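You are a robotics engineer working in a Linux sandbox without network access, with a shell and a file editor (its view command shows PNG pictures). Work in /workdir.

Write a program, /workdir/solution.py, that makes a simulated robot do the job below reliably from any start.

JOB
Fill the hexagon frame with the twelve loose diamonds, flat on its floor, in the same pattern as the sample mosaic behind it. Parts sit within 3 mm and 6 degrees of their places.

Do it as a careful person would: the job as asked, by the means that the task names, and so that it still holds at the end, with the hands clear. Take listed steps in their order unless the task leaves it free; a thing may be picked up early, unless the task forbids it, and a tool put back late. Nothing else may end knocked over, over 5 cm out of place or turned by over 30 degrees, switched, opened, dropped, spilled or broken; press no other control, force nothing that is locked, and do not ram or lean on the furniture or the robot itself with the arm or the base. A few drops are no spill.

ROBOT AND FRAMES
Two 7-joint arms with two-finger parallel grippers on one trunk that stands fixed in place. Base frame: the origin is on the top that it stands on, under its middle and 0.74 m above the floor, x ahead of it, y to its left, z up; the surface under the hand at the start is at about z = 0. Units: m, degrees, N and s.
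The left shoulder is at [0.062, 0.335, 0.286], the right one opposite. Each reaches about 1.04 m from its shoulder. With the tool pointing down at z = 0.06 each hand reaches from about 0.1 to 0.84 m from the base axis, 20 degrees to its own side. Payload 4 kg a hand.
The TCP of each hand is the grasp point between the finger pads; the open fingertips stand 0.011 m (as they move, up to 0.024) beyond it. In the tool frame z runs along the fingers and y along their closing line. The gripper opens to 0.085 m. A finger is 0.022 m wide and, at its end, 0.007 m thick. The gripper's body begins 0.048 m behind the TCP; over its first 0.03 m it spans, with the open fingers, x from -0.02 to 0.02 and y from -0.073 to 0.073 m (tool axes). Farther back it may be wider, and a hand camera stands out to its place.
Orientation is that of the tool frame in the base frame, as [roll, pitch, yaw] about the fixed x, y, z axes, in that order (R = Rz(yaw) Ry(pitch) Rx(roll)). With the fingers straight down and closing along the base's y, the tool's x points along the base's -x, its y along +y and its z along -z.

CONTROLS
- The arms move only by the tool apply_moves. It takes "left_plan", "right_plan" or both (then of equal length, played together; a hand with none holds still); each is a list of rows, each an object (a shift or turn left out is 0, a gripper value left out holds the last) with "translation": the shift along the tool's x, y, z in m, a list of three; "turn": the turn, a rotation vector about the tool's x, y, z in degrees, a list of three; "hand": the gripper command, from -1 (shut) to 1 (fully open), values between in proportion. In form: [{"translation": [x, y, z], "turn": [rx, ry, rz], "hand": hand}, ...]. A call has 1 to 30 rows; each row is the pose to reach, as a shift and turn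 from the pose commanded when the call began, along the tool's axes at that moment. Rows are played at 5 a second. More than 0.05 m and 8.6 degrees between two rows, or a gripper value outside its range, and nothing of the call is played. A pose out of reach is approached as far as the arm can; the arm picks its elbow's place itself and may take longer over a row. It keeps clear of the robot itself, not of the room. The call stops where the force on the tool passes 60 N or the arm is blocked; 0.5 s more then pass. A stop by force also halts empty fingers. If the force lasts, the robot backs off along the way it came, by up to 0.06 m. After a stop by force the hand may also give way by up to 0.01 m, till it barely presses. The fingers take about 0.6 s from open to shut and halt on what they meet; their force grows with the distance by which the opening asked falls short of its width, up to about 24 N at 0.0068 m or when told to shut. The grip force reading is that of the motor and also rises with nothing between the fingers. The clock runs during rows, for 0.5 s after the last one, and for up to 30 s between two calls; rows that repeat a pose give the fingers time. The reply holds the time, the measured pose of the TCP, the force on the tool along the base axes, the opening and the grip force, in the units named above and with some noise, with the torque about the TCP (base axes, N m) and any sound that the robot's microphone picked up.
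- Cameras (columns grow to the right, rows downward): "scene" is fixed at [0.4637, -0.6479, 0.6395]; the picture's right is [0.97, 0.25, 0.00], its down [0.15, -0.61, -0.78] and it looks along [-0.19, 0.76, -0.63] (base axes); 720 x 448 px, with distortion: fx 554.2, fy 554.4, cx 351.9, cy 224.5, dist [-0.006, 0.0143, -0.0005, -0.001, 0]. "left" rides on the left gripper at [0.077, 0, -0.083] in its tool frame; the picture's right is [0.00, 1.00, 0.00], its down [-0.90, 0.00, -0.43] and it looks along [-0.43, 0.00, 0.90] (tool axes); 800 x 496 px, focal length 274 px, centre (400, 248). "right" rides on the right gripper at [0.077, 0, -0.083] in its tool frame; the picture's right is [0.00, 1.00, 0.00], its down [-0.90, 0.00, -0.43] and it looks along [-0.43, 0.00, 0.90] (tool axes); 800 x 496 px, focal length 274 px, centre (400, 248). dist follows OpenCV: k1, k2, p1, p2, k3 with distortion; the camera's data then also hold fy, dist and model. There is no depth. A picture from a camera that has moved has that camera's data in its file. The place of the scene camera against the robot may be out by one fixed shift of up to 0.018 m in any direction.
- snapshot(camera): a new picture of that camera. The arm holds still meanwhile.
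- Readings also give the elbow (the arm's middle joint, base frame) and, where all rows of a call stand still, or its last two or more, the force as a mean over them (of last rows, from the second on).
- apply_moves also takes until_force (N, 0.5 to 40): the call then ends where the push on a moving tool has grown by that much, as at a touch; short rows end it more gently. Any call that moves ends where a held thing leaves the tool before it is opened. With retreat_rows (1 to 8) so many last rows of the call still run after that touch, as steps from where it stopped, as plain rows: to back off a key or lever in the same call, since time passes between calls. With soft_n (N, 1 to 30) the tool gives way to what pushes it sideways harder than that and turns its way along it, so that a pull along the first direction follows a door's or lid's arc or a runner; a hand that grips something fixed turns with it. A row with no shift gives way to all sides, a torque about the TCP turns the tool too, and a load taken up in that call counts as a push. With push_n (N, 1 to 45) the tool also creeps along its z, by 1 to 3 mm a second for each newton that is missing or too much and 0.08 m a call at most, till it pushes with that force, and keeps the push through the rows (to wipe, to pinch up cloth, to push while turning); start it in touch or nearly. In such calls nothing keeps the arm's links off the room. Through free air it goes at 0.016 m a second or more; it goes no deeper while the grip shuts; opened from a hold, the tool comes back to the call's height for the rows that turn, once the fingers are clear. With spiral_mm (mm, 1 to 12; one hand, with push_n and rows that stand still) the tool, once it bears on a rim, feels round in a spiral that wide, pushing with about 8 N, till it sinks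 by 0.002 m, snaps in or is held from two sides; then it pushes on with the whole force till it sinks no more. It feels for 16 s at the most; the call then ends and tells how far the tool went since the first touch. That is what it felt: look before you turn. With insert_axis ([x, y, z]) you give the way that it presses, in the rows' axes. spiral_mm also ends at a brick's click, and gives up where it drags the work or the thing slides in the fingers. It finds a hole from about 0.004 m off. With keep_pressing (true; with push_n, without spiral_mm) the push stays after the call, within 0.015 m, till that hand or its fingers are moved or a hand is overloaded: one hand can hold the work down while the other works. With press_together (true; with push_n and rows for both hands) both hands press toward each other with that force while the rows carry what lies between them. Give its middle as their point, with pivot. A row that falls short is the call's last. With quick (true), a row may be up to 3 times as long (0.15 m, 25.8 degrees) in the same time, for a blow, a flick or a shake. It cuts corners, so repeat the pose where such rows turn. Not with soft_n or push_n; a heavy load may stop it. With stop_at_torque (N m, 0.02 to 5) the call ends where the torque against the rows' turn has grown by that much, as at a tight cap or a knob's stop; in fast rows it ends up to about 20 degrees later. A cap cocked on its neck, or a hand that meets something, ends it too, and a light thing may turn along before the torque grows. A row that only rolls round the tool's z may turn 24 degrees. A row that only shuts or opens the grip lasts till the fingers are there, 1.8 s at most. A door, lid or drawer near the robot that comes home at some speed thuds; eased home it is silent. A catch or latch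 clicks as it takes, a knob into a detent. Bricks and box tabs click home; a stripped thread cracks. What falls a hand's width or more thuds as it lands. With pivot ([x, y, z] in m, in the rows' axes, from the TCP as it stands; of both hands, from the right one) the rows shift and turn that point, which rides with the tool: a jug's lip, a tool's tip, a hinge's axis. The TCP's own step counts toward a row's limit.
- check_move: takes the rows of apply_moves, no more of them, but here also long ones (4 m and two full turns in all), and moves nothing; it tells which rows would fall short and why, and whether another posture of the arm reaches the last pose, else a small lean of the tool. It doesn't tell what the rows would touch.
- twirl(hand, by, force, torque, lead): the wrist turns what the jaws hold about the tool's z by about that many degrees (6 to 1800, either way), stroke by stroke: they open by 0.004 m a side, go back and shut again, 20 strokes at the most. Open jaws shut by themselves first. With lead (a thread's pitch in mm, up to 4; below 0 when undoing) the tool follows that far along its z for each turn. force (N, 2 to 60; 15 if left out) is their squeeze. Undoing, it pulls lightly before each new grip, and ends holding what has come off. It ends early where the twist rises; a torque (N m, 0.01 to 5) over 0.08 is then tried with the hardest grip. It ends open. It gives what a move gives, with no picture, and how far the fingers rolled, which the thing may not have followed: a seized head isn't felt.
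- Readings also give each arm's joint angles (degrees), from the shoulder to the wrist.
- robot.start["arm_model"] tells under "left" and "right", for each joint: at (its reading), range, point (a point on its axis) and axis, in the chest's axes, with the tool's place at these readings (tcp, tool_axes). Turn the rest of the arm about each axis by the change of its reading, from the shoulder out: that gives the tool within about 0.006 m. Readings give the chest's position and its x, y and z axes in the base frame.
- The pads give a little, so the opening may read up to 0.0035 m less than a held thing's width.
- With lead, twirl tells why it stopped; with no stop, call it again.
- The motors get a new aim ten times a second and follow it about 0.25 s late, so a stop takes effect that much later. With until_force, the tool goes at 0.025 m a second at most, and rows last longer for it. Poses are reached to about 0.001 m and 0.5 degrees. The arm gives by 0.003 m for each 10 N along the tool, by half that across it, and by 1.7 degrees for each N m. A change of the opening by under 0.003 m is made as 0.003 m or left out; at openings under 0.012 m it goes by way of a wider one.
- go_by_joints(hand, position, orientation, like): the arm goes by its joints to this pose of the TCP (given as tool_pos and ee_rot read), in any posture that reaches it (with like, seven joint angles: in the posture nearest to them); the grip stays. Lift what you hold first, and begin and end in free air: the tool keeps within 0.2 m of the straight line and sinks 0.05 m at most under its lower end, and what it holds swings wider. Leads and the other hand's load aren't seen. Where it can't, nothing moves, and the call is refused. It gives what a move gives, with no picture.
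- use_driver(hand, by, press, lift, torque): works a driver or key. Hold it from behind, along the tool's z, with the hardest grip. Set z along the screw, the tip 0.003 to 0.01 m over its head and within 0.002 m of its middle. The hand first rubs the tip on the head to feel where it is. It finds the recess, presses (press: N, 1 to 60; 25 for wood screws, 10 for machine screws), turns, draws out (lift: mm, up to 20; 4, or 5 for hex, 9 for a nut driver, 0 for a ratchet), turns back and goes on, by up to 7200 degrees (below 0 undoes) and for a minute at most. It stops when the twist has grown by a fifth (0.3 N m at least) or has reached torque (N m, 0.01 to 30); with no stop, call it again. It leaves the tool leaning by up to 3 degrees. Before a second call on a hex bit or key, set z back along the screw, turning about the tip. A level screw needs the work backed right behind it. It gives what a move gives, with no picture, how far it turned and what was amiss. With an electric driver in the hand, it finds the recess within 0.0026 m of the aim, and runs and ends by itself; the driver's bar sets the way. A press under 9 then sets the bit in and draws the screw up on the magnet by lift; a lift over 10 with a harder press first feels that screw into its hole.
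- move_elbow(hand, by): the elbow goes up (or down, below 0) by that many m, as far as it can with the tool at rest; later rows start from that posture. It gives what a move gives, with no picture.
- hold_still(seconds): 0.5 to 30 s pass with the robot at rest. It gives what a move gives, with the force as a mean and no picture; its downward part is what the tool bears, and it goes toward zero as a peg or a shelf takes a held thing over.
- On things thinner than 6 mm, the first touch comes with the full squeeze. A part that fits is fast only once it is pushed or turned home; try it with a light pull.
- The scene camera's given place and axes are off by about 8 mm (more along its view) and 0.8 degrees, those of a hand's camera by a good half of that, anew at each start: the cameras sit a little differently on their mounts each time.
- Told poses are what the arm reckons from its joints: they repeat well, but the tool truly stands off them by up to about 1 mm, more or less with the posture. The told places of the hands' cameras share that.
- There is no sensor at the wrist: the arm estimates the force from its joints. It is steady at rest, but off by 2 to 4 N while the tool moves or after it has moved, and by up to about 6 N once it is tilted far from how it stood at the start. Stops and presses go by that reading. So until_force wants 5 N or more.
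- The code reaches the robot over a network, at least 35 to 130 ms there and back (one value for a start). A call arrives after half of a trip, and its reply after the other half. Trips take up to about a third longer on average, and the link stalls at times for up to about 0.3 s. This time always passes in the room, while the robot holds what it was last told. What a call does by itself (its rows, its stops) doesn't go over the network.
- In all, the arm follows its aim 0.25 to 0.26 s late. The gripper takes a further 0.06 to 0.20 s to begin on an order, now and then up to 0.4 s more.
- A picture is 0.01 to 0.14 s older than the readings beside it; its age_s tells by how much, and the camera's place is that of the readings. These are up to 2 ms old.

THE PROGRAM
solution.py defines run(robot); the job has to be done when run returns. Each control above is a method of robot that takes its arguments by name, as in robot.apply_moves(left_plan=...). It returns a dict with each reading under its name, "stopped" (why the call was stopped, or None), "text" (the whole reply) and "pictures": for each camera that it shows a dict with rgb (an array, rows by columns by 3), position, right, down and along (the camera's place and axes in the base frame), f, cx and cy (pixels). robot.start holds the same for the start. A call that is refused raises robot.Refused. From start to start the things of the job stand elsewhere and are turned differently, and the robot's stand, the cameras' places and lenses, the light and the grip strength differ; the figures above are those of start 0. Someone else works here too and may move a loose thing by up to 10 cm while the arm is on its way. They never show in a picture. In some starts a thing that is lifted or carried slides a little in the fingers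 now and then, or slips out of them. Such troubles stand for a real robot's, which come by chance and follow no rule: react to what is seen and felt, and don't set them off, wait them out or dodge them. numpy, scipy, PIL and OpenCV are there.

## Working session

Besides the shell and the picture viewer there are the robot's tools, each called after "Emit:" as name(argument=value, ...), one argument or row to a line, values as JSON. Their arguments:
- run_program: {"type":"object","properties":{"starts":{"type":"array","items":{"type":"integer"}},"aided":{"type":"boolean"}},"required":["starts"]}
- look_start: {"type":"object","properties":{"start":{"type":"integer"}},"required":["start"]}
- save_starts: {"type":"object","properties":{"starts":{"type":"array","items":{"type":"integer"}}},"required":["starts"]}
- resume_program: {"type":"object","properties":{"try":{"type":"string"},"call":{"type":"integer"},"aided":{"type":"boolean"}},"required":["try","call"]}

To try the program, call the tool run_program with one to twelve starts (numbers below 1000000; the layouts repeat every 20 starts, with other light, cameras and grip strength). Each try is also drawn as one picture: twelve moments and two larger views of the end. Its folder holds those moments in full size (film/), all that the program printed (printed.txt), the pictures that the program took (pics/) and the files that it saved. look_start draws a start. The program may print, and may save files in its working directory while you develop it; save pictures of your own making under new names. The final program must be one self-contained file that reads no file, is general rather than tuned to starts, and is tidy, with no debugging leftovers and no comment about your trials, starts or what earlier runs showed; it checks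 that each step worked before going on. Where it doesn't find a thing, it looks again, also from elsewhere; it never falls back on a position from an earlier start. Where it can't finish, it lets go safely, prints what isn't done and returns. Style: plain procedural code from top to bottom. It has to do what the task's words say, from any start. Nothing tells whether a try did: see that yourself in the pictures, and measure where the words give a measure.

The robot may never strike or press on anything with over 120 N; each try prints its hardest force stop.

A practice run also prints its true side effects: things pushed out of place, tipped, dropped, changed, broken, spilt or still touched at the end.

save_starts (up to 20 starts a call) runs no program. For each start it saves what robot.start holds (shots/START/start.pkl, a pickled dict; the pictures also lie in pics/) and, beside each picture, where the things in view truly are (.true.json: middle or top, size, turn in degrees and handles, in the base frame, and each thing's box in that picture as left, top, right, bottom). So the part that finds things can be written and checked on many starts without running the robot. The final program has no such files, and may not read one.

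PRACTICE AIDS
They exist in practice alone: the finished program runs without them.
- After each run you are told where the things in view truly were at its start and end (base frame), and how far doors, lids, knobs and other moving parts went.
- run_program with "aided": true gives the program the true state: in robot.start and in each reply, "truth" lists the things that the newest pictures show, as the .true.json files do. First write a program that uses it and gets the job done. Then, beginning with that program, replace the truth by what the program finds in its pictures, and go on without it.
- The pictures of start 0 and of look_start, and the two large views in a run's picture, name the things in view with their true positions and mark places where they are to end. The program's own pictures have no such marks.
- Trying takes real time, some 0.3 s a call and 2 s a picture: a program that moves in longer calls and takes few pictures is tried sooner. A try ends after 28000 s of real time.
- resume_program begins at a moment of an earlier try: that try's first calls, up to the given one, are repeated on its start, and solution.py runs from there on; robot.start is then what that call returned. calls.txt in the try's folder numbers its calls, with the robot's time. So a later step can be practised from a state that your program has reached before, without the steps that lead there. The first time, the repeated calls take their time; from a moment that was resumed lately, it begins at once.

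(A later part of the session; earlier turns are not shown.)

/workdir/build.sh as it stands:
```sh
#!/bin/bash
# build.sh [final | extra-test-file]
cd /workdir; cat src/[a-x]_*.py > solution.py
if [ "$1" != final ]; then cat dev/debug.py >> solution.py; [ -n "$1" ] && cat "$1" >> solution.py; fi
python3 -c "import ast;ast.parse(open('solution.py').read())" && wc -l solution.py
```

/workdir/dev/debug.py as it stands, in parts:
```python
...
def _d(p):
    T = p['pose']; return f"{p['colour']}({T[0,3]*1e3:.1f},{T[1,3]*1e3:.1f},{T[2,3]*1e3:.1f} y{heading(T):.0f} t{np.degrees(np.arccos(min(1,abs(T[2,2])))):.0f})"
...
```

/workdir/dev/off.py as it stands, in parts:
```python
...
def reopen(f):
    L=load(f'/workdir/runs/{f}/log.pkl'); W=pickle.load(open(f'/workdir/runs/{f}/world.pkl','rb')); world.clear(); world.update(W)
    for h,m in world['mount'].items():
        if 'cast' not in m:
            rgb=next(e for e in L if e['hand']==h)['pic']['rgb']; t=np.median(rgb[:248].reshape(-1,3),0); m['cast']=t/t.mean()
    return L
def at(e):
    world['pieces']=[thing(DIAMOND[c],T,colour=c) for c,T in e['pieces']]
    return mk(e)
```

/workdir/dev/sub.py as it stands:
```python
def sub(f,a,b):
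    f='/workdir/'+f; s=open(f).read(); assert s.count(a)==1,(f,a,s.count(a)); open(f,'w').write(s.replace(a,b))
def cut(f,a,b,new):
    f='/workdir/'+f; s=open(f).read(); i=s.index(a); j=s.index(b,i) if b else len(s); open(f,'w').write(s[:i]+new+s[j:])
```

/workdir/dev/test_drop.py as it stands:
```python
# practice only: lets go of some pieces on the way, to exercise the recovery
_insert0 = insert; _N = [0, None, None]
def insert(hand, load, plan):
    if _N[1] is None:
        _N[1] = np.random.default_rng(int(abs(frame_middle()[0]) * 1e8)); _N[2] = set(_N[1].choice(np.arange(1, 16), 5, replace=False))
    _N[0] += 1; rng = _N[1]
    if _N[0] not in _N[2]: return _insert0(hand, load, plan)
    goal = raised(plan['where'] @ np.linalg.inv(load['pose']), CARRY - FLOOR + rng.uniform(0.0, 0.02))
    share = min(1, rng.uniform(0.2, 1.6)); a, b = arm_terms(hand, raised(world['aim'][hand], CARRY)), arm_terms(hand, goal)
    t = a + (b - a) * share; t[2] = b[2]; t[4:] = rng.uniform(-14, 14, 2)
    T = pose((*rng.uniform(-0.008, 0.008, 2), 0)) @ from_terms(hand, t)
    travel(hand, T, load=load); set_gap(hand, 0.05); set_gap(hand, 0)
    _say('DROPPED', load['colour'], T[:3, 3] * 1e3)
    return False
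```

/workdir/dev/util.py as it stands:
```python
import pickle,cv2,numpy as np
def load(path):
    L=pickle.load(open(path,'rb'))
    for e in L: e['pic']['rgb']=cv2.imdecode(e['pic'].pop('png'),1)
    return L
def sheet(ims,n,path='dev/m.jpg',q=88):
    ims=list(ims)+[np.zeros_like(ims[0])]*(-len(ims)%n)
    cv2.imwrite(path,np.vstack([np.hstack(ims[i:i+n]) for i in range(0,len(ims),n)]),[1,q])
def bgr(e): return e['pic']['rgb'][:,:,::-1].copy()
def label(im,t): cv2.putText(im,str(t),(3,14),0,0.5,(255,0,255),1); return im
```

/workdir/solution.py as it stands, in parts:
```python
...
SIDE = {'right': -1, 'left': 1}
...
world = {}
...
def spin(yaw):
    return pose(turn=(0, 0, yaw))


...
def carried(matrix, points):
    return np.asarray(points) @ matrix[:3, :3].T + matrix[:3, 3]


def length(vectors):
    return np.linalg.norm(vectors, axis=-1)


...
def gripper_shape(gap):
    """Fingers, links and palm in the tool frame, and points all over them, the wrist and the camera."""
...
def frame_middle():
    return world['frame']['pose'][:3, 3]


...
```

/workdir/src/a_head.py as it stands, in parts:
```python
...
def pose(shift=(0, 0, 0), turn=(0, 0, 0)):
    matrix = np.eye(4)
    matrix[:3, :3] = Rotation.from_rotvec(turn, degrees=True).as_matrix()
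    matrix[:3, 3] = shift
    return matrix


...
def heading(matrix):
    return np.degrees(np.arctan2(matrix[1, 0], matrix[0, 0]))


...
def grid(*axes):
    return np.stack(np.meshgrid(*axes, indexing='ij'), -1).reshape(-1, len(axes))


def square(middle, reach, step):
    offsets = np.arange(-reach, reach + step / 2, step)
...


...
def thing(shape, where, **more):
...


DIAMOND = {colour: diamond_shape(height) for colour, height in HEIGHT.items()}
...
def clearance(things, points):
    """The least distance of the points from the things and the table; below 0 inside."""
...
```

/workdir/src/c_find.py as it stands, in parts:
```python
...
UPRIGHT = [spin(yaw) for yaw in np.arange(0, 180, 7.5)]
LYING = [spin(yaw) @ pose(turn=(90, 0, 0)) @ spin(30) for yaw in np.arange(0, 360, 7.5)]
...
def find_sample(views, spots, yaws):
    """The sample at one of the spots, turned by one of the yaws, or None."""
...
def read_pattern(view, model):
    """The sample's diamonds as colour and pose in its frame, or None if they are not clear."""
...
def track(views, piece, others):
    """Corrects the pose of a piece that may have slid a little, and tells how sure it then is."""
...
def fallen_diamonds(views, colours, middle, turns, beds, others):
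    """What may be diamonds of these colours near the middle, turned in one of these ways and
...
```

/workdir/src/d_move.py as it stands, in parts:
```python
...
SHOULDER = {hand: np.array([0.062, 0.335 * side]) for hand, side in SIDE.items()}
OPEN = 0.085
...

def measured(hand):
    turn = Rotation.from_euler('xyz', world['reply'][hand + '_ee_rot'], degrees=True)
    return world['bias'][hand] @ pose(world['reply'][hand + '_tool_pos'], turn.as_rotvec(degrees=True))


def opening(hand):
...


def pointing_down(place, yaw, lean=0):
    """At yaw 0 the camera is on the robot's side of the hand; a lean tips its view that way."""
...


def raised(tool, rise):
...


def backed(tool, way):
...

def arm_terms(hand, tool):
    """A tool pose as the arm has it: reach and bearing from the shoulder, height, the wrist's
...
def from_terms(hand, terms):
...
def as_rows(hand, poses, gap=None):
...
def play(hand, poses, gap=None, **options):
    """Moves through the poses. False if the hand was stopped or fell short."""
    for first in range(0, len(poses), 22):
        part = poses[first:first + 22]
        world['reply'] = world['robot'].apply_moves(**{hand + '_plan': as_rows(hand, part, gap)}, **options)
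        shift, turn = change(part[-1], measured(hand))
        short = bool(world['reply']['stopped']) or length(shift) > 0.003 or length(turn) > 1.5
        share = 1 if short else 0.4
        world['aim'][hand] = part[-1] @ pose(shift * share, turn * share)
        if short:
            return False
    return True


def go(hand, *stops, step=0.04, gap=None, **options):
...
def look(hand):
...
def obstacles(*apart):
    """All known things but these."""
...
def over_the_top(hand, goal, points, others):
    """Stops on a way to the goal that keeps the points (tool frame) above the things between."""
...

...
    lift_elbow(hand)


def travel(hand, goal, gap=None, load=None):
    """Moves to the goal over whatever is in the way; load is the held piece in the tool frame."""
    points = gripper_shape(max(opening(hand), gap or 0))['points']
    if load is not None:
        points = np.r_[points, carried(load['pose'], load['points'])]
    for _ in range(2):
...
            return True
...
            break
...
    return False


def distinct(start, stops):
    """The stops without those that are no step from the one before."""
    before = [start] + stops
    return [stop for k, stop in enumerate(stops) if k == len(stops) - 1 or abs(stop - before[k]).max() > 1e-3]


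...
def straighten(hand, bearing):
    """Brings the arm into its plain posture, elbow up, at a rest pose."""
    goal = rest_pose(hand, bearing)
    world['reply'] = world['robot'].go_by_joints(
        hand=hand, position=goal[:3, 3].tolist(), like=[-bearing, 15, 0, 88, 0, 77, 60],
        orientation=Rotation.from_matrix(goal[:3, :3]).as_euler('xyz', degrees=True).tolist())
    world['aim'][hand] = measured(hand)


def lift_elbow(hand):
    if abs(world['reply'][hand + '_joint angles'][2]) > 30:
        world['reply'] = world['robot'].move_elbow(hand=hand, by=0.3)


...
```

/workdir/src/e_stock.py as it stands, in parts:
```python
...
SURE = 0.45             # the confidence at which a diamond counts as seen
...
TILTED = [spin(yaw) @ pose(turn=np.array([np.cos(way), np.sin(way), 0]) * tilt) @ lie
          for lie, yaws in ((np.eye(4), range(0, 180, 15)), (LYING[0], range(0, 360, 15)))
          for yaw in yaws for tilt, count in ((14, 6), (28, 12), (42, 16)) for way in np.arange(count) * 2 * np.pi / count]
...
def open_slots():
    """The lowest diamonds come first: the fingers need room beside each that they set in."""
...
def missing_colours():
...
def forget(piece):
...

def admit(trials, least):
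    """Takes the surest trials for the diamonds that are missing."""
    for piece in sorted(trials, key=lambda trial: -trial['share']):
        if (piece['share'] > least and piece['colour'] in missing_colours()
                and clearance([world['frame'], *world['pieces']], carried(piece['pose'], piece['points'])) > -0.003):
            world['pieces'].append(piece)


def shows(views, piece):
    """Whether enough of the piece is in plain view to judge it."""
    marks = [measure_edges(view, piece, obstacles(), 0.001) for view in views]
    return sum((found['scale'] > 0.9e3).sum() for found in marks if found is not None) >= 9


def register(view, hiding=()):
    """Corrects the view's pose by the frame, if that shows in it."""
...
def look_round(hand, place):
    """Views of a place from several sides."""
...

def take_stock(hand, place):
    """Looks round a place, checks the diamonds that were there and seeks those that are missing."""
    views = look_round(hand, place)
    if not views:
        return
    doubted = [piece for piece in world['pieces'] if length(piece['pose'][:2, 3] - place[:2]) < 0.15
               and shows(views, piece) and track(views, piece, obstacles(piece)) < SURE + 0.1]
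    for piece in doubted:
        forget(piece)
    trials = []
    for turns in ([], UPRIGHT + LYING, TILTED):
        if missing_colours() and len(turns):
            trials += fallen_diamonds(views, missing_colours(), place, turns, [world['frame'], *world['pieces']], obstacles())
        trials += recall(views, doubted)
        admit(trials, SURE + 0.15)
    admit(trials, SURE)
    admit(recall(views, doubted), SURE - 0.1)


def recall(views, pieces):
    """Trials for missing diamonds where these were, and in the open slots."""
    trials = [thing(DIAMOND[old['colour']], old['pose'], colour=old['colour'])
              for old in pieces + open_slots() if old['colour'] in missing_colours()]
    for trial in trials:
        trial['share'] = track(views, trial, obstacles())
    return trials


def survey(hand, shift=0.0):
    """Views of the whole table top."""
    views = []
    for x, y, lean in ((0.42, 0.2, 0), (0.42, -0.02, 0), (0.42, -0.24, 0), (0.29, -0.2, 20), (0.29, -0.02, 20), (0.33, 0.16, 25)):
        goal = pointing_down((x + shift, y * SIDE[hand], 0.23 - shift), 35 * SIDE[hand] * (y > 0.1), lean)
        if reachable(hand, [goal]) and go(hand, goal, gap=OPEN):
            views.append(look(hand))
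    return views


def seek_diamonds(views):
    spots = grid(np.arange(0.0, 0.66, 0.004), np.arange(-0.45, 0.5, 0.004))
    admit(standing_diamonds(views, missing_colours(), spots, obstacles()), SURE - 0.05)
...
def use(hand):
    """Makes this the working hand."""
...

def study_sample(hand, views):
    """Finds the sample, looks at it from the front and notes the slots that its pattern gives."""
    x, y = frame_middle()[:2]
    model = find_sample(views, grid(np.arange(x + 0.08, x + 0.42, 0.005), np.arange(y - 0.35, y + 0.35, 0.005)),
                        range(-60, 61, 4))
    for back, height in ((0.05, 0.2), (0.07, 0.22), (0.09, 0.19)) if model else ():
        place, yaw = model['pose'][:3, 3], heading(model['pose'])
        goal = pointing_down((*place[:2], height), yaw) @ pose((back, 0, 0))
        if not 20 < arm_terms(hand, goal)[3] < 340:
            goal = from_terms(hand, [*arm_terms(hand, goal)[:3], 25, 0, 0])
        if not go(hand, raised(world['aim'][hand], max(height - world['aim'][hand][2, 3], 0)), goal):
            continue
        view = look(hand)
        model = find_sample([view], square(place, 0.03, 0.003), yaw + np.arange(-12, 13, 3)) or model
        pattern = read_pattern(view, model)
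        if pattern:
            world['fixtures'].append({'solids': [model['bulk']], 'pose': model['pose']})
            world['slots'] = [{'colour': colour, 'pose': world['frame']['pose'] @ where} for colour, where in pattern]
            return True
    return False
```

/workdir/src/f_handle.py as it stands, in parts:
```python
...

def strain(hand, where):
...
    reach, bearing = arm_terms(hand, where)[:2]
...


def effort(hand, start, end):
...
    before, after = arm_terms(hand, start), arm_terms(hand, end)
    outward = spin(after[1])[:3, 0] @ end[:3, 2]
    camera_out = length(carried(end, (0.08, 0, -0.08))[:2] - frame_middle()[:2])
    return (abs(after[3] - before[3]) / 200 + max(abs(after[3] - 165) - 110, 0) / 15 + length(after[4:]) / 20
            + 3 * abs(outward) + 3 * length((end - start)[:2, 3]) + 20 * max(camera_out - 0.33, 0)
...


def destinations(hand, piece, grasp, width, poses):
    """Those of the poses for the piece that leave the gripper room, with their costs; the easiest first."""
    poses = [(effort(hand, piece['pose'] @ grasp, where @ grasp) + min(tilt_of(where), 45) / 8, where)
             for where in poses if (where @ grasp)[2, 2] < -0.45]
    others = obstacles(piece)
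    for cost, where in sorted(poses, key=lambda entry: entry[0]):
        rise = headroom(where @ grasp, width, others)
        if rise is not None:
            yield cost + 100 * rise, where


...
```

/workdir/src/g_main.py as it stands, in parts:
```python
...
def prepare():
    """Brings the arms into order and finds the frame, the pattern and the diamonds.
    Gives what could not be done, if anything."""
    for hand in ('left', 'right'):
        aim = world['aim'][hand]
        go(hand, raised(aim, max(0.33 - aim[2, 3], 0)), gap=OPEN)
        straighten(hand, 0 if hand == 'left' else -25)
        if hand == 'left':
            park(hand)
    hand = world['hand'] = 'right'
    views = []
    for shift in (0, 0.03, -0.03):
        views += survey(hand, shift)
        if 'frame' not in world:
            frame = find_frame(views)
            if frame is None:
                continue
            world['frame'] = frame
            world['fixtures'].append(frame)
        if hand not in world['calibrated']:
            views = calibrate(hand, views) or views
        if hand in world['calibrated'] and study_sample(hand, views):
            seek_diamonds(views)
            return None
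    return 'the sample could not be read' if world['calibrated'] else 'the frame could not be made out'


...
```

```bash
cd /workdir; cat > /tmp/e.py <<'E'
exec(open('/workdir/dev/sub.py').read())
cut('src/d_move.py','def travel(','def distinct(','''def back_away(hand):
    """Frees an arm that fell short: the hand rises, stands up straight and swings toward its own side."""
    reach, bearing, height, roll = arm_terms(hand, world['aim'][hand])[:4]
    go(hand, from_terms(hand, (reach, bearing + 3 * SIDE[hand], min(height + 0.06, max(height, 0.2)), roll, 0, 0)), step=0.025)
    lift_elbow(hand)


def travel(hand, goal, gap=None, load=None):
    """Moves to the goal over whatever is in the way; load is the held piece in the tool frame."""
    points = gripper_shape(max(opening(hand), gap or 0))['points']
    if load is not None:
        points = np.r_[points, carried(load['pose'], load['points'])]
    for _ in range(2):
        stops = distinct(world['aim'][hand], over_the_top(hand, goal, points, obstacles()))
        if go(hand, *stops, step=0.04 if load is None else 0.025, gap=gap):
            return True
        if world['reply']['stopped']:
            break
        back_away(hand)
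    return False


''')
cut('src/f_handle.py','def strain(','def destinations(','''def strain(hand, where):
    """How ill a place lies for this hand's wrist: too near, too far, across the robot's front
    or by the other shoulder."""
    reach, bearing = arm_terms(hand, where)[:2]
    apart = length(where[:2, 3] - SHOULDER[hand] * (1, -1))
    return (30 * max(0.28 - reach, 0) + 12 * max(reach - 0.62, 0) + max(-SIDE[hand] * bearing - 68, 0) / 12
            + 12 * max(0.26 - apart, 0))


def effort(hand, start, end):
    """What speaks against a move: a long way or roll, a wrist near its stop or in an ill place,
    a lean, above all to or from the shoulder, a camera far out over the table."""
    before, after = arm_terms(hand, start), arm_terms(hand, end)
    outward = spin(after[1])[:3, 0] @ end[:3, 2]
    camera_out = length(carried(end, (0.08, 0, -0.08))[:2] - frame_middle()[:2])
    return (abs(after[3] - before[3]) / 200 + max(abs(after[3] - 165) - 110, 0) / 15 + length(after[4:]) / 20
            + 3 * abs(outward) + 3 * length((end - start)[:2, 3]) + 20 * max(camera_out - 0.33, 0)
            + max(strain(hand, end), strain(hand, backed(end, 0.3))))


''')
E
python3 /tmp/e.py; cat src/[a-x]_*.py > solution.py; cat >> solution.py <<'E'
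def run(robot):
    world.update(robot=robot, reply=robot.start, hand='left', mount={}, calibrated=[], fixtures=[], pieces=[], slots=[], bias={hand: np.eye(4) for hand in SIDE})
    world['aim'] = {hand: measured(hand) for hand in SIDE}
    print(travel('left', pointing_down((0.39,-0.126,0.13),0), OPEN)); r=world['reply']
    print(r['left_joint angles'], r['left_elbow'], r['left_tool_pos'], r['left_ee_rot'])
E
grep -n "pick\|bring" runs/011_start11/trace.txt | cut -c1-150 | head -40
```

```text
4:[82s #15] pick right beige(223.3,171.4,8.0 y106 t0) ok ['be0.81/0.3', 'be0.83/0.2'] gap 0.0289 0.0469 tilt 0 0 resid 0 roll 116 77
12:[124s #21] pick right beige(337.8,37.0,24.5 y-60 t90) ok ['be0.80/0.5', 'be0.85/1.2'] gap 0.0289 0.0409 tilt 52 45 resid 0 roll 188 96
20:[165s #28] pick right beige(235.8,118.2,8.0 y-1 t0) ok ['be0.84/0.7', 'be0.83/0.2'] gap 0.0289 0.0469 tilt 0 0 resid 0 roll 220 257
26:[189s #32] pick right beige(369.1,277.3,8.0 y6 t0) ok ['be0.86/1.5', 'be0.88/0.4'] gap 0.0289 0.0469 tilt 0 0 resid 0 roll 267 143
33:[216s #36] pick right beige(144.7,48.8,8.0 y85 t0) ok ['be0.78/0.2', 'be0.82/0.4'] gap 0.0289 0.0469 tilt 0 0 resid 0 roll 142 79
40:[243s #40] pick right beige(303.5,-282.9,8.0 y94 t0) ok ['be0.86/1.1', 'be0.87/0.3'] gap 0.0289 0.0469 tilt 0 0 resid 0 roll 68 84
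46:[268s #44] pick right gold(462.0,134.6,12.5 y111 t0) ok ['go0.88/0.4', 'go0.90/0.3'] gap 0.0289 0.0469 tilt 0 0 resid 0 roll 88 196
53:[295s #48] pick right gold(406.7,-154.4,12.5 y41 t0) ok ['go0.87/0.6', 'go0.86/0.3'] gap 0.0289 0.0469 tilt 0 0 resid 0 roll 196 258
60:[359s #54] pick right gold(361.6,2.2,28.6 y0 t32) ok ['go0.86/0.6', 'go0.86/0.4'] gap 0.0289 0.0469 tilt 24 15 resid 0 roll 194 261
68:[399s #61] pick right beige(350.8,-27.4,18.0 y-52 t0) ok ['be0.86/1.7', 'be0.87/0.4'] gap 0.0289 0.0469 tilt 0 0 resid 0 roll 129 121
77:[443s #68] pick right gold(334.0,-52.9,22.5 y-1 t0) ok ['go0.85/0.2', 'go0.89/0.3'] gap 0.0289 0.0469 tilt 0 0 resid 0 roll 257 265
85:[479s #75] pick right beige(395.0,-140.0,8.0 y120 t0) ok ['be0.80/0.2', 'be0.83/0.5'] gap 0.0289 0.0469 tilt 0 0 resid 0 roll 60 77
93:[517s #81] pick right beige(339.4,-30.7,18.0 y120 t0) ok ['be0.86/0.3', 'be0.89/0.6'] gap 0.0289 0.0469 tilt 0 0 resid 0 roll 258 270
101:[552s #88] pick right beige(395.6,-140.9,8.0 y89 t0) ok ['be0.74/0.4', 'be0.83/0.4'] gap 0.0289 0.0469 tilt 0 0 resid 0 roll 91 77
107:[576s #92] pick right gold(422.0,-235.0,12.5 y86 t0) ok ['go0.88/0.8', 'go0.89/0.0'] gap 0.0289 0.0469 tilt 0 0 resid 0 roll 79 196
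113:[601s #96] pick right gold(318.3,-139.2,12.5 y67 t0) ok ['go0.79/0.3', 'go0.89/0.7'] gap 0.0289 0.0469 tilt 0 0 resid 0 roll 181 258
120:[644s #102] pick right gold(385.3,-24.9,27.5 y45 t16) ok ['go0.82/0.5', 'go0.89/0.4'] gap 0.0289 0.0469 tilt 16 0 resid 0 roll 211 210
128:[682s #109] pick right gold(436.8,118.7,12.5 y120 t0) ok ['go0.88/0.1', 'go0.87/0.4'] gap 0.0289 0.0469 tilt 0 0 resid 0 roll 80 198
134:[708s #113] pick right gold(355.8,-201.2,12.5 y150 t0) ok ['go0.88/0.3', 'go0.89/0.1'] gap 0.0289 0.0469 tilt 0 0 resid 0 roll 205 204
141:[746s #119] pick right gold(435.5,-121.6,12.5 y30 t0) ok ['go0.87/0.8', 'go0.89/0.4'] gap 0.0289 0.0469 tilt 0 0 resid 0 roll 150 204
147:[773s #123] pick right gold(362.4,-112.2,14.5 y28 t90) ok ['go0.87/1.1', 'go0.61/0.1'] gap 0.0289 0.0409 tilt 52 45 resid 0 roll 109 89
156:[810s #130] pick right gold(315.3,-221.8,12.5 y90 t0) ok ['go0.87/0.2', 'go0.89/0.4'] gap 0.0289 0.0469 tilt 0 0 resid 0 roll 264 205
162:[836s #134] pick right black(325.8,143.0,17.0 y74 t0) ok ['bl0.83/0.8', 'bl0.87/0.5'] gap 0.0289 0.0469 tilt 0 0 resid 0 roll 197 194
168:[861s #138] pick right black(234.3,-156.6,17.0 y157 t0) ok ['bl0.89/0.4', 'bl0.79/0.4'] gap 0.0289 0.0469 tilt 0 0 resid 0 roll 219 140
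177:[895s #144] pick right black(530.7,184.9,17.0 y106 t0) ok ['bl0.83/0.8', 'bl0.90/0.3'] gap 0.0289 0.0469 tilt 0 0 resid 0 roll 92 140
183:[930s #146] bring_in left
185:[955s #154] pick left black(142.9,-222.4,17.0 y108 t0) ok ['bl0.82/1.6', 'bl0.71/0.2'] gap 0.0289 0.0469 tilt 0 0 resid 0 roll 220 137
195:[994s #160] pick left black(272.3,-209.6,14.5 y165 t90) ok ['bl0.84/0.6', 'bl0.86/0.6'] gap 0.0289 0.0409 tilt 41 45 resid 15 roll 136 88
213:[1043s #169] pick left black(412.3,-185.3,17.0 y1 t0) ok ['bl0.79/0.4', 'bl0.88/0.7'] gap 0.0289 0.0469 tilt 0 0 resid 0 roll 87 137
221:[1071s #173] pick left black(262.5,-108.0,14.5 y-35 t90) ok ['bl0.85/1.0', 'bl0.82/0.6'] gap 0.0289 0.0409 tilt 41 45 resid 15 roll 127 86
230:[1111s #180] pick left black(411.6,-143.6,17.0 y64 t0) ok ['bl0.83/0.6', 'bl0.88/0.7'] gap 0.0289 0.0469 tilt 0 0 resid 0 roll 267 264
239:[1143s #186] pick left black(439.3,-141.9,17.0 y62 t0) ok ['bl0.85/0.7', 'bl0.86/0.9'] gap 0.0289 0.0469 tilt 0 0 resid 0 roll 83 84
```

Emit:
resume_program(
  try="011_start11",
  call=677,
)

```text
start 11: the program ran to its end; ended at 1012 s after 3 calls; force stops 0; side effects: none; picture: runs/013_start11/film.png
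truly, at the start (base frame, m): beige diamond middle [0.145, 0.048, 0.008], turned -95.0 degrees; beige diamond middle [0.302, -0.283, 0.008], turned -86.0 degrees; beige diamond middle [0.223, 0.171, 0.008], turned -73.0 degrees; beige diamond middle [0.37, 0.276, 0.008], turned 6.0 degrees; gold diamond middle [0.318, -0.139, 0.013], turned -113.0 degrees; gold diamond middle [0.407, -0.155, 0.013], turned -139.0 degrees; gold diamond middle [0.462, 0.134, 0.013], turned -69.0 degrees; gold diamond middle [0.421, -0.236, 0.013], turned -93.0 degrees; black diamond middle [0.531, 0.184, 0.017], turned -74.0 degrees; black diamond middle [0.142, -0.222, 0.017], turned -73.0 degrees; black diamond middle [0.234, -0.157, 0.017], turned -23.0 degrees; black diamond middle [0.326, 0.143, 0.017], turned -105.0 degrees; sample mosaic middle [0.567, -0.047, 0.068], turned -66.0 degrees; hexagon frame middle [0.335, -0.002, 0.011], turned -90.0 degrees
truly, at the end (base frame, m): beige diamond middle [0.32, 0.024, 0.018], turned -61.0 degrees; beige diamond middle [0.35, -0.027, 0.018], turned -60.0 degrees; beige diamond middle [0.291, -0.028, 0.018], turned 120.0 degrees; gold diamond middle [0.305, -0.002, 0.023], turned -180.0 degrees; gold diamond middle [0.365, -0.001, 0.023], turned 0.0 degrees; gold diamond middle [0.334, 0.05, 0.023], turned 0.0 degrees; gold diamond middle [0.336, -0.053, 0.023], turned -180.0 degrees; black diamond middle [0.32, -0.027, 0.027], turned -120.0 degrees; black diamond middle [0.412, -0.187, 0.017], turned -179.0 degrees; black diamond middle [0.263, -0.108, 0.014], turned -35.0 degrees; black diamond middle [0.38, -0.027, 0.027], turned -120.0 degrees; hexagon frame middle [0.335, -0.002, 0.011], turned -90.0 degrees; sample mosaic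 middle [0.567, -0.047, 0.068], turned -66.0 degrees; letter e block middle [0.335, -0.412, 0.015], turned -96.0 degrees; end stop middle [0.41, -0.447, 0.021], turned -90.0 degrees; letter n block middle [0.265, -0.422, 0.015], turned -82.0 degrees
True
[65.9, 44.0, 22.0, 76.8, -16.9, 62.3, 138.0] [0.1851, 0.0641, 0.5869] [0.3898, -0.1254, 0.1301] [180.0, 0.2, -179.8]
```

```bash
cd /workdir; cat > /tmp/e.py <<'E'
exec(open('/workdir/dev/sub.py').read())
cut('src/e_stock.py','def admit(','def shows(','''def admit(trials, least):
    """Takes the surest trials for the diamonds that are missing."""
    for piece in sorted(trials, key=lambda trial: -trial['share']):
        if (piece['share'] > least and piece['colour'] in missing_colours()
                and clearance(obstacles(), piece['pose'][None, :3, 3]) > 0
                and clearance([world['frame'], *world['pieces']], carried(piece['pose'], piece['points'])) > -0.003):
            world['pieces'].append(piece)


''')
cut('src/e_stock.py','def take_stock(','def survey(','''def take_stock(hand, place):
    """Looks round a place, checks the diamonds that were there and seeks those that are missing."""
    views = look_round(hand, place)
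    if not views:
        return
    doubted = []
    for piece in world['pieces']:
        if length(piece['pose'][:2, 3] - place[:2]) < 0.15 and shows(views, piece):
            trial = dict(piece)
            if track(views, trial, obstacles(piece)) > SURE + 0.1:
                piece['pose'] = trial['pose']
            else:
                doubted.append(piece)
    for piece in doubted:
        forget(piece)
    trials = recall(views, doubted)
    admit(trials, SURE + 0.15)
    for turns in (UPRIGHT + LYING, TILTED):
        for beds in ([], doubted) if doubted else ([],):
            if missing_colours():
                trials += fallen_diamonds(views, missing_colours(), place, turns, [world['frame'], *world['pieces'], *beds],
                                          obstacles() + beds)
                admit(trials, SURE + 0.15)
                admit(recall(views, doubted), SURE + 0.15)
    admit(trials, SURE)
    admit(recall(views, doubted), SURE - 0.1)


def recall(views, pieces):
    """Trials for missing diamonds where these were, and in the open slots. One that is now
    hidden under another counts as still there."""
    trials = []
    for old in pieces + open_slots():
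        if old['colour'] in missing_colours():
            trial = thing(DIAMOND[old['colour']], old['pose'], colour=old['colour'], share=SURE + 0.2)
            if shows(views, trial) or not any(old is piece for piece in pieces):
                trial['share'] = track(views, trial, obstacles())
            trials.append(trial)
    return trials


''')
cut('src/e_stock.py','def study_sample(',None,'''def front_view(place, yaw, back, height):
    """A view of the sample by the hand that reaches there, or None."""
    goal = pointing_down((*place[:2], height), yaw) @ pose((back, 0, 0))
    hand = min(SIDE, key=lambda hand: arm_terms(hand, goal)[0] - (hand == world['hand'] and arm_terms(hand, goal)[0] < 0.69))
    if not 20 < arm_terms(hand, goal)[3] < 340:
        goal = from_terms(hand, [*arm_terms(hand, goal)[:3], 25, 0, 0])
    if use(hand) and go(hand, raised(world['aim'][hand], max(height - world['aim'][hand][2, 3], 0)), goal):
        return look(hand)
    return None


def study_sample(views):
    """Finds the sample, looks at it from the front and notes the slots that its pattern gives."""
    x, y = frame_middle()[:2]
    model = find_sample(views, grid(np.arange(x + 0.08, x + 0.42, 0.005), np.arange(y - 0.35, y + 0.35, 0.005)),
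                        range(-60, 61, 4))
    for back, height in ((0.05, 0.2), (0.07, 0.22), (0.09, 0.19)) if model else ():
        place, yaw = model['pose'][:3, 3], heading(model['pose'])
        view = front_view(place, yaw, back, height)
        if view is None:
            continue
        model = find_sample([view], square(place, 0.03, 0.003), yaw + np.arange(-12, 13, 3)) or model
        pattern = read_pattern(view, model)
        if pattern:
            world['fixtures'].append({'solids': [model['bulk']], 'pose': model['pose']})
            world['slots'] = [{'colour': colour, 'pose': world['frame']['pose'] @ where} for colour, where in pattern]
            return True
    return False


''')
sub('src/g_main.py',"""    hand = world['hand'] = 'right'
    views = []
    for shift in (0, 0.03, -0.03):
        views += survey(hand, shift)
""","""    world['hand'] = 'right'
    views = []
    for shift in (0, 0.03, -0.03):
        hand = world['hand']
        views += survey(hand, shift)
""")
sub('src/g_main.py',"study_sample(hand, views)","study_sample(views)")
E
python3 /tmp/e.py
cat > /tmp/t.py <<'E'
import glob,json,numpy as np,re
for d in sorted(glob.glob('/workdir/shots/*'),key=lambda s:int(re.sub(r'\D','',s.split('/')[-1]) or 0)):
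    D={}
    for f in glob.glob(d+'/**/*.true.json',recursive=True):
        J=json.load(open(f)); J=J if isinstance(J,list) else J.get('things',J)
        for t in J:
            c=t.get('centre') or t.get('middle') or t.get('top'); D[(t['name'],tuple(c))]=t
    fr=[np.array(k[1]) for k in D if 'frame' in k[0]]; sm=[np.array(k[1]) for k in D if 'sample' in k[0]]
    di=np.array([k[1] for k in D if 'diamond' in k[0]])
    ot=[(k[0],np.array(k[1]),D[k].get('size')) for k in D if not any(w in k[0] for w in('diamond','frame','sample'))]
    if not fr: print(d,'nofr'); continue
    near=sorted(ot,key=lambda o:np.linalg.norm(o[1][:2]-fr[0][:2]))[:2]
    print(d.split('/')[-1],fr[0][:2],sm[0][:2] if sm else None,'R %.2f'%np.hypot(sm[0][0]-.05-.062,sm[0][1]+.335) if sm else '',len(di),[(n,round(float(np.linalg.norm(c[:2]-fr[0][:2])),2),round(float(np.linalg.norm(di[:,:2]-c[:2],axis=1).min()),2),s) for n,c,s in near])
E
python3 /tmp/t.py
```

```text
0 [0.285 0.048] [ 0.503 -0.001] R 0.51 12 [('letter e block', 0.41, 0.15, [0.018, 0.026, 0.029]), ('teal t-shirt', 0.62, 0.33, None)]
1 [ 0.285 -0.002] [ 0.549 -0.024] R 0.54 12 [('teal t-shirt', 0.62, 0.34, None)]
2 [ 0.285 -0.002] [ 0.553 -0.015] R 0.54 12 [('teal t-shirt', 0.62, 0.34, None)]
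3 [ 0.285 -0.002] [0.529 0.064] R 0.58 12 [('end stop', 0.45, 0.26, [0.016, 0.026, 0.034]), ('teal t-shirt', 0.62, 0.34, None)]
4 [ 0.335 -0.002] [ 0.584 -0.061] R 0.55 12 [('teal t-shirt', 0.61, 0.38, None)]
5 [ 0.285 -0.002] [0.494 0.029] R 0.53 12 [('teal t-shirt', 0.62, 0.34, None)]
6 [0.285 0.048] [ 0.538 -0.007] R 0.54 12 [('teal t-shirt', 0.62, 0.34, None)]
7 [ 0.285 -0.002] [0.49  0.014] R 0.51 12 []
8 [0.335 0.048] [0.605 0.001] R 0.60 12 [('letter e block', 0.41, 0.16, [0.018, 0.026, 0.029]), ('teal t-shirt', 0.62, 0.37, None)]
9 [ 0.335 -0.002] [0.57  0.103] R 0.63 12 [('letter e block', 0.41, 0.25, [0.018, 0.026, 0.029]), ('end stop', 0.45, 0.25, [0.016, 0.026, 0.034])]
10 [ 0.285 -0.002] [ 0.548 -0.024] R 0.54 12 [('teal t-shirt', 0.62, 0.35, None)]
11 [ 0.335 -0.002] [ 0.567 -0.047] R 0.54 12 []
12 [0.335 0.048] [0.612 0.046] R 0.63 12 [('teal t-shirt', 0.62, 0.37, None)]
13 [0.335 0.048] [0.576 0.177] R 0.69 12 [('teal t-shirt', 0.62, 0.35, None)]
14 [0.335 0.048] [ 0.6   -0.028] R 0.58 12 [('teal t-shirt', 0.62, 0.37, None)]
15 [0.335 0.098] [0.581 0.22 ] R 0.73 12 [('teal t-shirt', 0.62, 0.35, None)]
16 [0.285 0.098] [0.522 0.113] R 0.61 12 [('letter e block', 0.41, 0.22, [0.018, 0.026, 0.029]), ('teal t-shirt', 0.62, 0.36, None)]
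17 [ 0.285 -0.002] [ 0.545 -0.037] R 0.53 12 [('end stop', 0.45, 0.22, [0.016, 0.026, 0.034]), ('teal t-shirt', 0.61, 0.34, None)]
18 [0.335 0.048] [ 0.567 -0.011] R 0.56 12 [('teal t-shirt', 0.61, 0.37, None)]
19 [ 0.285 -0.002] [0.532 0.036] R 0.56 12 [('letter e block', 0.41, 0.17, [0.018, 0.026, 0.029]), ('end stop', 0.45, 0.19, [0.016, 0.026, 0.034])]
```

```bash
cd /workdir; cat > dev/t2.py <<'E'
exec(open('/workdir/dev/off.py').read())
exec(open('/workdir/dev/debug.py').read().split("def _wrap")[0])
import re
def stock(run,n,place,k=4):
    L=reopen(run); V=[at(L[k]) for k in range(n-k,n)]
    for v in V: register(v)
    global look_round; look_round=lambda *a:V
    t=time.time(); k=len(world['pieces']); take_stock('right',np.array(place)); print(run,n,[f"{_d(p)}{p['share']:.2f}" for p in world['pieces'] if 'share' in p],missing_colours(),round(time.time()-t),flush=True)
    return V
if __name__=='__main__':
  for run in sys.argv[1:]:
    L=reopen(run)
    for line in open(f'/workdir/runs/{run}/trace.txt'):
        m=re.match(r'\[\d+s #(\d+)\] stock \[([^\]]*)\]',line)
        if m and all(e['tag']=='look_round' for e in L[int(m[1])-4:int(m[1])]): stock(run,int(m[1]),np.array(m[2].split(),float)/1e3)
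E
(timeout 500 python3 dev/t2.py 011_start8 > /tmp/a.txt 2>&1 &  timeout 500 python3 dev/t2.py 011_start9 011_start12 010_start6 > /tmp/b.txt 2>&1; wait); cut -c1-200 /tmp/a.txt /tmp/b.txt
```

```text
011_start8 23 ['beige(271.9,210.8,8.0 y101 t0)0.75'] [] 7
011_start8 41 ['gold(333.8,-1.7,22.5 y179 t0)0.73'] [] 1
011_start8 55 ['gold(479.0,169.2,12.5 y20 t0)0.66'] [] 7
011_start8 65 ['black(366.1,41.1,49.5 y50 t90)0.61', 'beige(350.1,22.1,18.0 y-59 t0)0.72', 'gold(365.1,48.3,22.5 y-179 t0)0.71'] [] 34
011_start8 72 ['gold(234.1,-72.2,12.5 y-1 t0)0.74'] ['gold'] 57
011_start8 77 ['beige(379.7,74.1,18.0 y-60 t0)0.51', 'beige(350.1,71.3,23.8 y57 t14)0.49'] ['gold'] 199
011_start8 84 ['gold(394.5,188.3,12.5 y-0 t0)0.72', 'gold(365.1,48.7,22.5 y-179 t0)0.48'] ['beige'] 128
011_start8 103 ['gold(334.2,-111.6,12.5 y0 t0)0.76'] [] 5
011_start9 23 ['beige(306.2,-18.1,18.0 y122 t0)0.74'] [] 8
011_start9 30 ['beige(395.9,-141.7,8.0 y90 t0)0.78'] [] 8
011_start9 40 ['beige(253.6,197.5,8.0 y116 t0)0.74'] [] 6
011_start9 50 ['beige(196.4,18.1,8.0 y126 t0)0.80'] [] 7
011_start9 56 ['beige(303.5,16.7,21.6 y118 t13)0.76'] [] 6
011_start9 63 ['beige(255.8,139.3,8.0 y120 t0)0.80'] [] 7
011_start9 89 ['black(461.2,-33.5,14.5 y-160 t90)0.81'] [] 8
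011_start9 114 ['black(420.1,-141.1,17.0 y52 t0)0.86'] [] 7
011_start9 122 [] [] 2
011_start12 39 ['gold(377.3,33.8,24.5 y-56 t90)0.89'] [] 7
011_start12 46 ['gold(378.6,-115.5,12.5 y87 t0)0.75'] [] 6
011_start12 56 ['gold(310.7,42.0,30.8 y176 t20)0.82', 'beige(329.9,80.3,18.0 y137 t0)0.81'] [] 12
011_start12 63 ['gold(214.0,-52.7,12.5 y120 t0)0.74'] [] 7
011_start12 70 ['beige(454.8,148.0,8.0 y120 t0)0.92'] [] 8
011_start12 80 ['gold(308.6,46.3,22.5 y179 t0)0.82'] [] 2
011_start12 87 ['gold(214.9,-52.8,12.5 y-1 t0)0.79'] [] 7
011_start12 94 ['beige(454.9,147.5,8.0 y120 t0)0.93'] [] 7
011_start12 100 ['beige(317.4,71.7,18.0 y-61 t0)0.91'] [] 1
011_start12 107 ['beige(454.8,147.8,8.0 y120 t0)0.93'] [] 8
011_start12 117 ['gold(307.0,48.7,24.5 y-117 t90)0.88', 'beige(332.1,82.7,18.0 y138 t0)0.81'] [] 15
011_start12 124 ['gold(215.1,-52.0,14.5 y-120 t90)0.84'] [] 6
011_start12 131 ['beige(455.4,148.1,8.0 y120 t0)0.93'] [] 6
011_start12 146 ['gold(272.4,-89.7,12.5 y0 t0)0.76'] [] 6
011_start12 176 [] [] 2
010_start6 31 ['beige(363.4,235.0,8.0 y155 t0)0.63'] [] 6
010_start6 37 ['beige(279.6,70.1,18.0 y116 t0)0.73'] [] 7
010_start6 44 ['beige(345.5,208.2,8.0 y120 t0)0.77'] [] 9
010_start6 58 ['gold(314.8,45.6,22.5 y-179 t0)0.79'] [] 3
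010_start6 66 [] [] 2
010_start6 72 ['gold(313.2,-142.9,12.5 y53 t0)0.74'] [] 7
010_start6 78 ['gold(283.6,105.5,28.5 y-1 t0)0.76'] [] 7
010_start6 85 ['gold(364.7,189.0,12.5 y-1 t0)0.74'] [] 8
010_start6 116 [] [] 2
```

```bash
cd /workdir; cat > /tmp/e.py <<'E'
exec(open('/workdir/dev/sub.py').read())
sub('src/d_move.py','''def measured(hand):''','''def order(control, **arguments):
    """Calls one of the robot's controls and notes its reply. False if the call is refused."""
    try:
        world['reply'] = getattr(world['robot'], control)(**arguments)
    except world['robot'].Refused as refusal:
        print(f'The robot refused {control}: {refusal}')
        return False
    return True


def measured(hand):''')
sub('src/d_move.py','''        world['reply'] = world['robot'].apply_moves(**{hand + '_plan': as_rows(hand, part, gap)}, **options)
''','''        if not order('apply_moves', **{hand + '_plan': as_rows(hand, part, gap)}, **options):
            return False
''')
sub('src/d_move.py','''    world['reply'] = world['robot'].go_by_joints(
        hand=hand, position=goal[:3, 3].tolist(), like=[-bearing, 15, 0, 88, 0, 77, 60],
        orientation=Rotation.from_matrix(goal[:3, :3]).as_euler('xyz', degrees=True).tolist())
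''','''    order('go_by_joints', hand=hand, position=goal[:3, 3].tolist(), like=[-bearing, 15, 0, 88, 0, 77, 60],
          orientation=Rotation.from_matrix(goal[:3, :3]).as_euler('xyz', degrees=True).tolist())
''')
sub('src/d_move.py',"world['reply'] = world['robot'].move_elbow(hand=hand, by=0.3)","order('move_elbow', hand=hand, by=0.3)")
sub('src/e_stock.py','''    hand = min(SIDE, key=lambda hand: arm_terms(hand, goal)[0] - (hand == world['hand'] and arm_terms(hand, goal)[0] < 0.69))
''','''    hand = world['hand']
    if arm_terms(hand, goal)[0] > 0.68:
        hand = min(SIDE, key=lambda other: arm_terms(other, goal)[0])
''')
E
python3 /tmp/e.py; ./build.sh dev/test_drop.py
```

```text
1486 solution.py
```

Emit:
run_program(
  starts=[15,8,13,17],
)

```text
start 15: the program ran to its end; ended at 5576 s after 6487 calls; force stops 0; side effects: none; picture: runs/014_start15/film.png
truly, at the start (base frame, m): beige diamond middle [0.141, 0.206, 0.008], turned 136.0 degrees; beige diamond middle [0.281, -0.054, 0.008], turned -60.0 degrees; beige diamond middle [0.337, 0.362, 0.008], turned -76.0 degrees; beige diamond middle [0.152, 0.287, 0.008], turned -111.0 degrees; gold diamond middle [0.211, -0.026, 0.013], turned -83.0 degrees; gold diamond middle [0.378, -0.047, 0.013], turned -128.0 degrees; gold diamond middle [0.425, 0.24, 0.013], turned -59.0 degrees; gold diamond middle [0.474, -0.075, 0.013], turned -124.0 degrees; black diamond middle [0.407, 0.333, 0.017], turned -129.0 degrees; black diamond middle [0.193, -0.11, 0.017], turned -1.0 degrees; black diamond middle [0.194, 0.069, 0.017], turned -131.0 degrees; black diamond middle [0.341, 0.243, 0.017], turned -112.0 degrees; sample mosaic middle [0.581, 0.22, 0.068], turned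 -125.0 degrees; hexagon frame middle [0.335, 0.098, 0.011], turned -90.0 degrees; teal t-shirt middle [0.378, 0.712, 0.032], its own corners (two of the hem, then the upper outer ends) [[0.352, 0.684, 0.002], [0.363, 0.743, 0.001], [0.348, 0.802, 0.001], [0.422, 0.667, 0.001]], the middle of its top edge [0.393, 0.735, 0.061], 19% lying open
truly, at the end (base frame, m): beige diamond middle [0.378, 0.125, 0.018], turned 120.0 degrees; beige diamond middle [0.35, 0.072, 0.018], turned -61.0 degrees; beige diamond middle [0.29, 0.073, 0.018], turned -60.0 degrees; beige diamond middle [0.152, 0.287, 0.008], turned -111.0 degrees; gold diamond middle [0.214, -0.001, 0.013], turned -30.0 degrees; gold diamond middle [0.363, 0.098, 0.023], turned 180.0 degrees; gold diamond middle [0.394, -0.042, 0.013], turned 0.0 degrees; gold diamond middle [0.335, 0.047, 0.023], turned 180.0 degrees; black diamond middle [0.407, 0.333, 0.017], turned -129.0 degrees; black diamond middle [0.193, -0.11, 0.017], turned -1.0 degrees; black diamond middle [0.194, 0.069, 0.017], turned -131.0 degrees; black diamond middle [0.341, 0.243, 0.017], turned -112.0 degrees; hexagon frame middle [0.334, 0.098, 0.011], turned -90.0 degrees; letter e block middle [0.335, -0.312, 0.015], turned -96.0 degrees; end stop middle [0.41, -0.347, 0.021], turned -90.0 degrees; sample mosaic middle [0.581, 0.22, 0.068], turned -125.0 degrees
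Not done: these diamonds are not in place: beige, gold, gold, black, black, black, black.
cpu 772 pics 329 {'FAILED': 0, 'SLID': 0, 'left the tool': 0, 'stock': 30, 'SEEK': 0, 'bring_in': 151, 'order False': 0, 'HIGH': 0}

start 8: the program ran to its end; ended at 1035 s after 667 calls; force stops 1, the hardest at 87 N; side effects: none; picture: runs/014_start8/film.png
truly, at the start (base frame, m): beige diamond middle [0.215, 0.197, 0.008], turned -75.0 degrees; beige diamond middle [0.339, -0.136, 0.008], turned 57.0 degrees; beige diamond middle [0.362, 0.287, 0.008], turned -92.0 degrees; beige diamond middle [0.258, 0.278, 0.008], turned 8.0 degrees; gold diamond middle [0.254, -0.106, 0.013], turned -108.0 degrees; gold diamond middle [0.444, -0.105, 0.013], turned -90.0 degrees; gold diamond middle [0.428, 0.182, 0.013], turned -47.0 degrees; gold diamond middle [0.421, -0.225, 0.013], turned -84.0 degrees; black diamond middle [0.434, 0.296, 0.017], turned 141.0 degrees; black diamond middle [0.236, -0.225, 0.017], turned -114.0 degrees; black diamond middle [0.16, -0.014, 0.017], turned -88.0 degrees; black diamond middle [0.326, 0.184, 0.017], turned -108.0 degrees; hexagon frame middle [0.335, 0.048, 0.011], turned -90.0 degrees; sample mosaic middle [0.605, 0.001, 0.068], turned -119.0 degrees; teal t-shirt middle [0.378, 0.662, 0.032], its own corners (two of the hem, then the upper outer ends) [[0.352, 0.634, 0.002], [0.363, 0.693, 0.001], [0.348, 0.752, 0.001], [0.422, 0.617, 0.001]], the middle of its top edge [0.393, 0.685, 0.061], 19% lying open; letter e block middle [0.335, -0.362, 0.015], turned -96.0 degrees
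truly, at the end (base frame, m): beige diamond middle [0.379, 0.074, 0.018], turned -60.0 degrees; beige diamond middle [0.35, 0.023, 0.018], turned 120.0 degrees; beige diamond middle [0.291, 0.023, 0.018], turned -60.0 degrees; beige diamond middle [0.321, 0.074, 0.018], turned -60.0 degrees; gold diamond middle [0.335, -0.003, 0.023], turned 180.0 degrees; gold diamond middle [0.365, 0.049, 0.023], turned 0.0 degrees; gold diamond middle [0.306, 0.048, 0.023], turned 0.0 degrees; gold diamond middle [0.431, -0.161, 0.014], turned -73.0 degrees; black diamond middle [0.434, 0.296, 0.017], turned 141.0 degrees; black diamond middle [0.236, -0.225, 0.017], turned -114.0 degrees; black diamond middle [0.16, -0.014, 0.017], turned -88.0 degrees; black diamond middle [0.326, 0.184, 0.017], turned -108.0 degrees; sample mosaic middle [0.605, 0.001, 0.068], turned -119.0 degrees; letter e block middle [0.335, -0.362, 0.015], turned -96.0 degrees; end stop middle [0.41, -0.397, 0.021], turned -90.0 degrees; hexagon frame middle [0.335, 0.048, 0.011], turned -90.0 degrees
Not done: these diamonds are not in place: gold, black, black, black, black.
cpu 106 pics 168 {'FAILED': 27, 'SLID': 0, 'left the tool': 1, 'stock': 30, 'SEEK': 0, 'bring_in': 0, 'order False': 0, 'HIGH': 0}

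start 13: the program ran to its end; ended at 922 s after 622 calls; force stops 0; side effects: none; picture: runs/014_start13/film.png
truly, at the start (base frame, m): beige diamond middle [0.204, 0.179, 0.008], turned -68.0 degrees; beige diamond middle [0.22, -0.163, 0.008], turned -66.0 degrees; beige diamond middle [0.355, 0.309, 0.008], turned 83.0 degrees; beige diamond middle [0.231, 0.33, 0.008], turned 12.0 degrees; gold diamond middle [0.329, -0.109, 0.013], turned -88.0 degrees; gold diamond middle [0.466, -0.045, 0.013], turned -93.0 degrees; gold diamond middle [0.422, 0.216, 0.013], turned -38.0 degrees; gold diamond middle [0.445, -0.206, 0.013], turned -101.0 degrees; black diamond middle [0.416, 0.296, 0.017], turned -88.0 degrees; black diamond middle [0.129, -0.143, 0.017], turned -87.0 degrees; black diamond middle [0.196, -0.065, 0.017], turned -124.0 degrees; black diamond middle [0.335, 0.186, 0.017], turned -120.0 degrees; teal t-shirt middle [0.378, 0.662, 0.032], its own corners (two of the hem, then the upper outer ends) [[0.352, 0.634, 0.002], [0.363, 0.693, 0.001], [0.348, 0.752, 0.001], [0.422, 0.617, 0.001]], the middle of its top edge [0.393, 0.685, 0.061], 19% lying open; hexagon frame middle [0.335, 0.048, 0.011], turned -90.0 degrees; sample mosaic middle [0.576, 0.177, 0.068], turned -61.0 degrees
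truly, at the end (base frame, m): beige diamond middle [0.38, 0.074, 0.018], turned -60.0 degrees; beige diamond middle [0.291, 0.022, 0.018], turned -60.0 degrees; beige diamond middle [0.35, 0.023, 0.018], turned 120.0 degrees; beige diamond middle [0.32, 0.075, 0.018], turned -60.0 degrees; gold diamond middle [0.306, 0.049, 0.023], turned -180.0 degrees; gold diamond middle [0.336, -0.002, 0.023], turned 180.0 degrees; gold diamond middle [0.336, 0.1, 0.023], turned 0.0 degrees; gold diamond middle [0.365, 0.049, 0.023], turned 0.0 degrees; black diamond middle [0.291, 0.074, 0.027], turned -120.0 degrees; black diamond middle [0.32, 0.023, 0.027], turned -120.0 degrees; black diamond middle [0.351, 0.074, 0.027], turned -120.0 degrees; black diamond middle [0.379, 0.024, 0.027], turned -120.0 degrees; hexagon frame middle [0.335, 0.048, 0.011], turned -90.0 degrees; sample mosaic middle [0.576, 0.177, 0.068], turned -61.0 degrees
The mosaic is complete.
cpu 121 pics 136 {'FAILED': 0, 'SLID': 1, 'left the tool': 0, 'stock': 11, 'SEEK': 0, 'bring_in': 4, 'order False': 0, 'HIGH': 0}

start 17: the program ran to its end; ended at 941 s after 637 calls; force stops 0; side effects: none; picture: runs/014_start17/film.png
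truly, at the start (base frame, m): beige diamond middle [0.111, 0.082, 0.008], turned -85.0 degrees; beige diamond middle [0.272, -0.184, 0.008], turned 87.0 degrees; beige diamond middle [0.289, 0.276, 0.008], turned 65.0 degrees; beige diamond middle [0.167, 0.266, 0.008], turned -123.0 degrees; gold diamond middle [0.21, -0.166, 0.013], turned -107.0 degrees; gold diamond middle [0.341, -0.138, 0.013], turned -143.0 degrees; gold diamond middle [0.356, 0.146, 0.013], turned -69.0 degrees; gold diamond middle [0.448, -0.246, 0.013], turned -67.0 degrees; black diamond middle [0.46, 0.199, 0.017], turned -118.0 degrees; black diamond middle [0.143, -0.208, 0.017], turned -94.0 degrees; black diamond middle [0.128, -0.061, 0.017], turned -70.0 degrees; black diamond middle [0.282, 0.142, 0.017], turned -110.0 degrees; sample mosaic middle [0.545, -0.037, 0.068], turned -73.0 degrees; hexagon frame middle [0.285, -0.002, 0.011], turned -90.0 degrees; teal t-shirt middle [0.328, 0.611, 0.032], its own corners (two of the hem, then the upper outer ends) [[0.303, 0.584, 0.002], [0.313, 0.643, 0.001], [0.298, 0.702, 0.001], [0.372, 0.567, 0.001]], the middle of its top edge [0.343, 0.635, 0.061], 19% lying open; end stop middle [0.36, -0.447, 0.021], turned -90.0 degrees
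truly, at the end (base frame, m): beige diamond middle [0.241, -0.028, 0.018], turned -59.0 degrees; beige diamond middle [0.27, 0.023, 0.018], turned 120.0 degrees; beige diamond middle [0.3, -0.027, 0.018], turned 120.0 degrees; beige diamond middle [0.33, 0.024, 0.018], turned 120.0 degrees; gold diamond middle [0.285, 0.05, 0.023], turned 180.0 degrees; gold diamond middle [0.255, -0.002, 0.023], turned 180.0 degrees; gold diamond middle [0.286, -0.053, 0.023], turned 0.0 degrees; gold diamond middle [0.316, -0.002, 0.023], turned 0.0 degrees; black diamond middle [0.27, -0.027, 0.027], turned -121.0 degrees; black diamond middle [0.241, 0.024, 0.027], turned -120.0 degrees; black diamond middle [0.3, 0.024, 0.027], turned -120.0 degrees; black diamond middle [0.33, -0.027, 0.027], turned -120.0 degrees; hexagon frame middle [0.285, -0.002, 0.011], turned -90.0 degrees; sample mosaic middle [0.545, -0.037, 0.068], turned -73.0 degrees; stamp holder middle [0.275, -0.622, 0.041], turned -90.0 degrees; letter s block middle [0.225, -0.482, 0.015], turned 5.0 degrees
The mosaic is complete.
cpu 139 pics 160 {'FAILED': 1, 'SLID': 1, 'left the tool': 0, 'stock': 13, 'SEEK': 0, 'bring_in': 1, 'order False': 0, 'HIGH': 0}
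```

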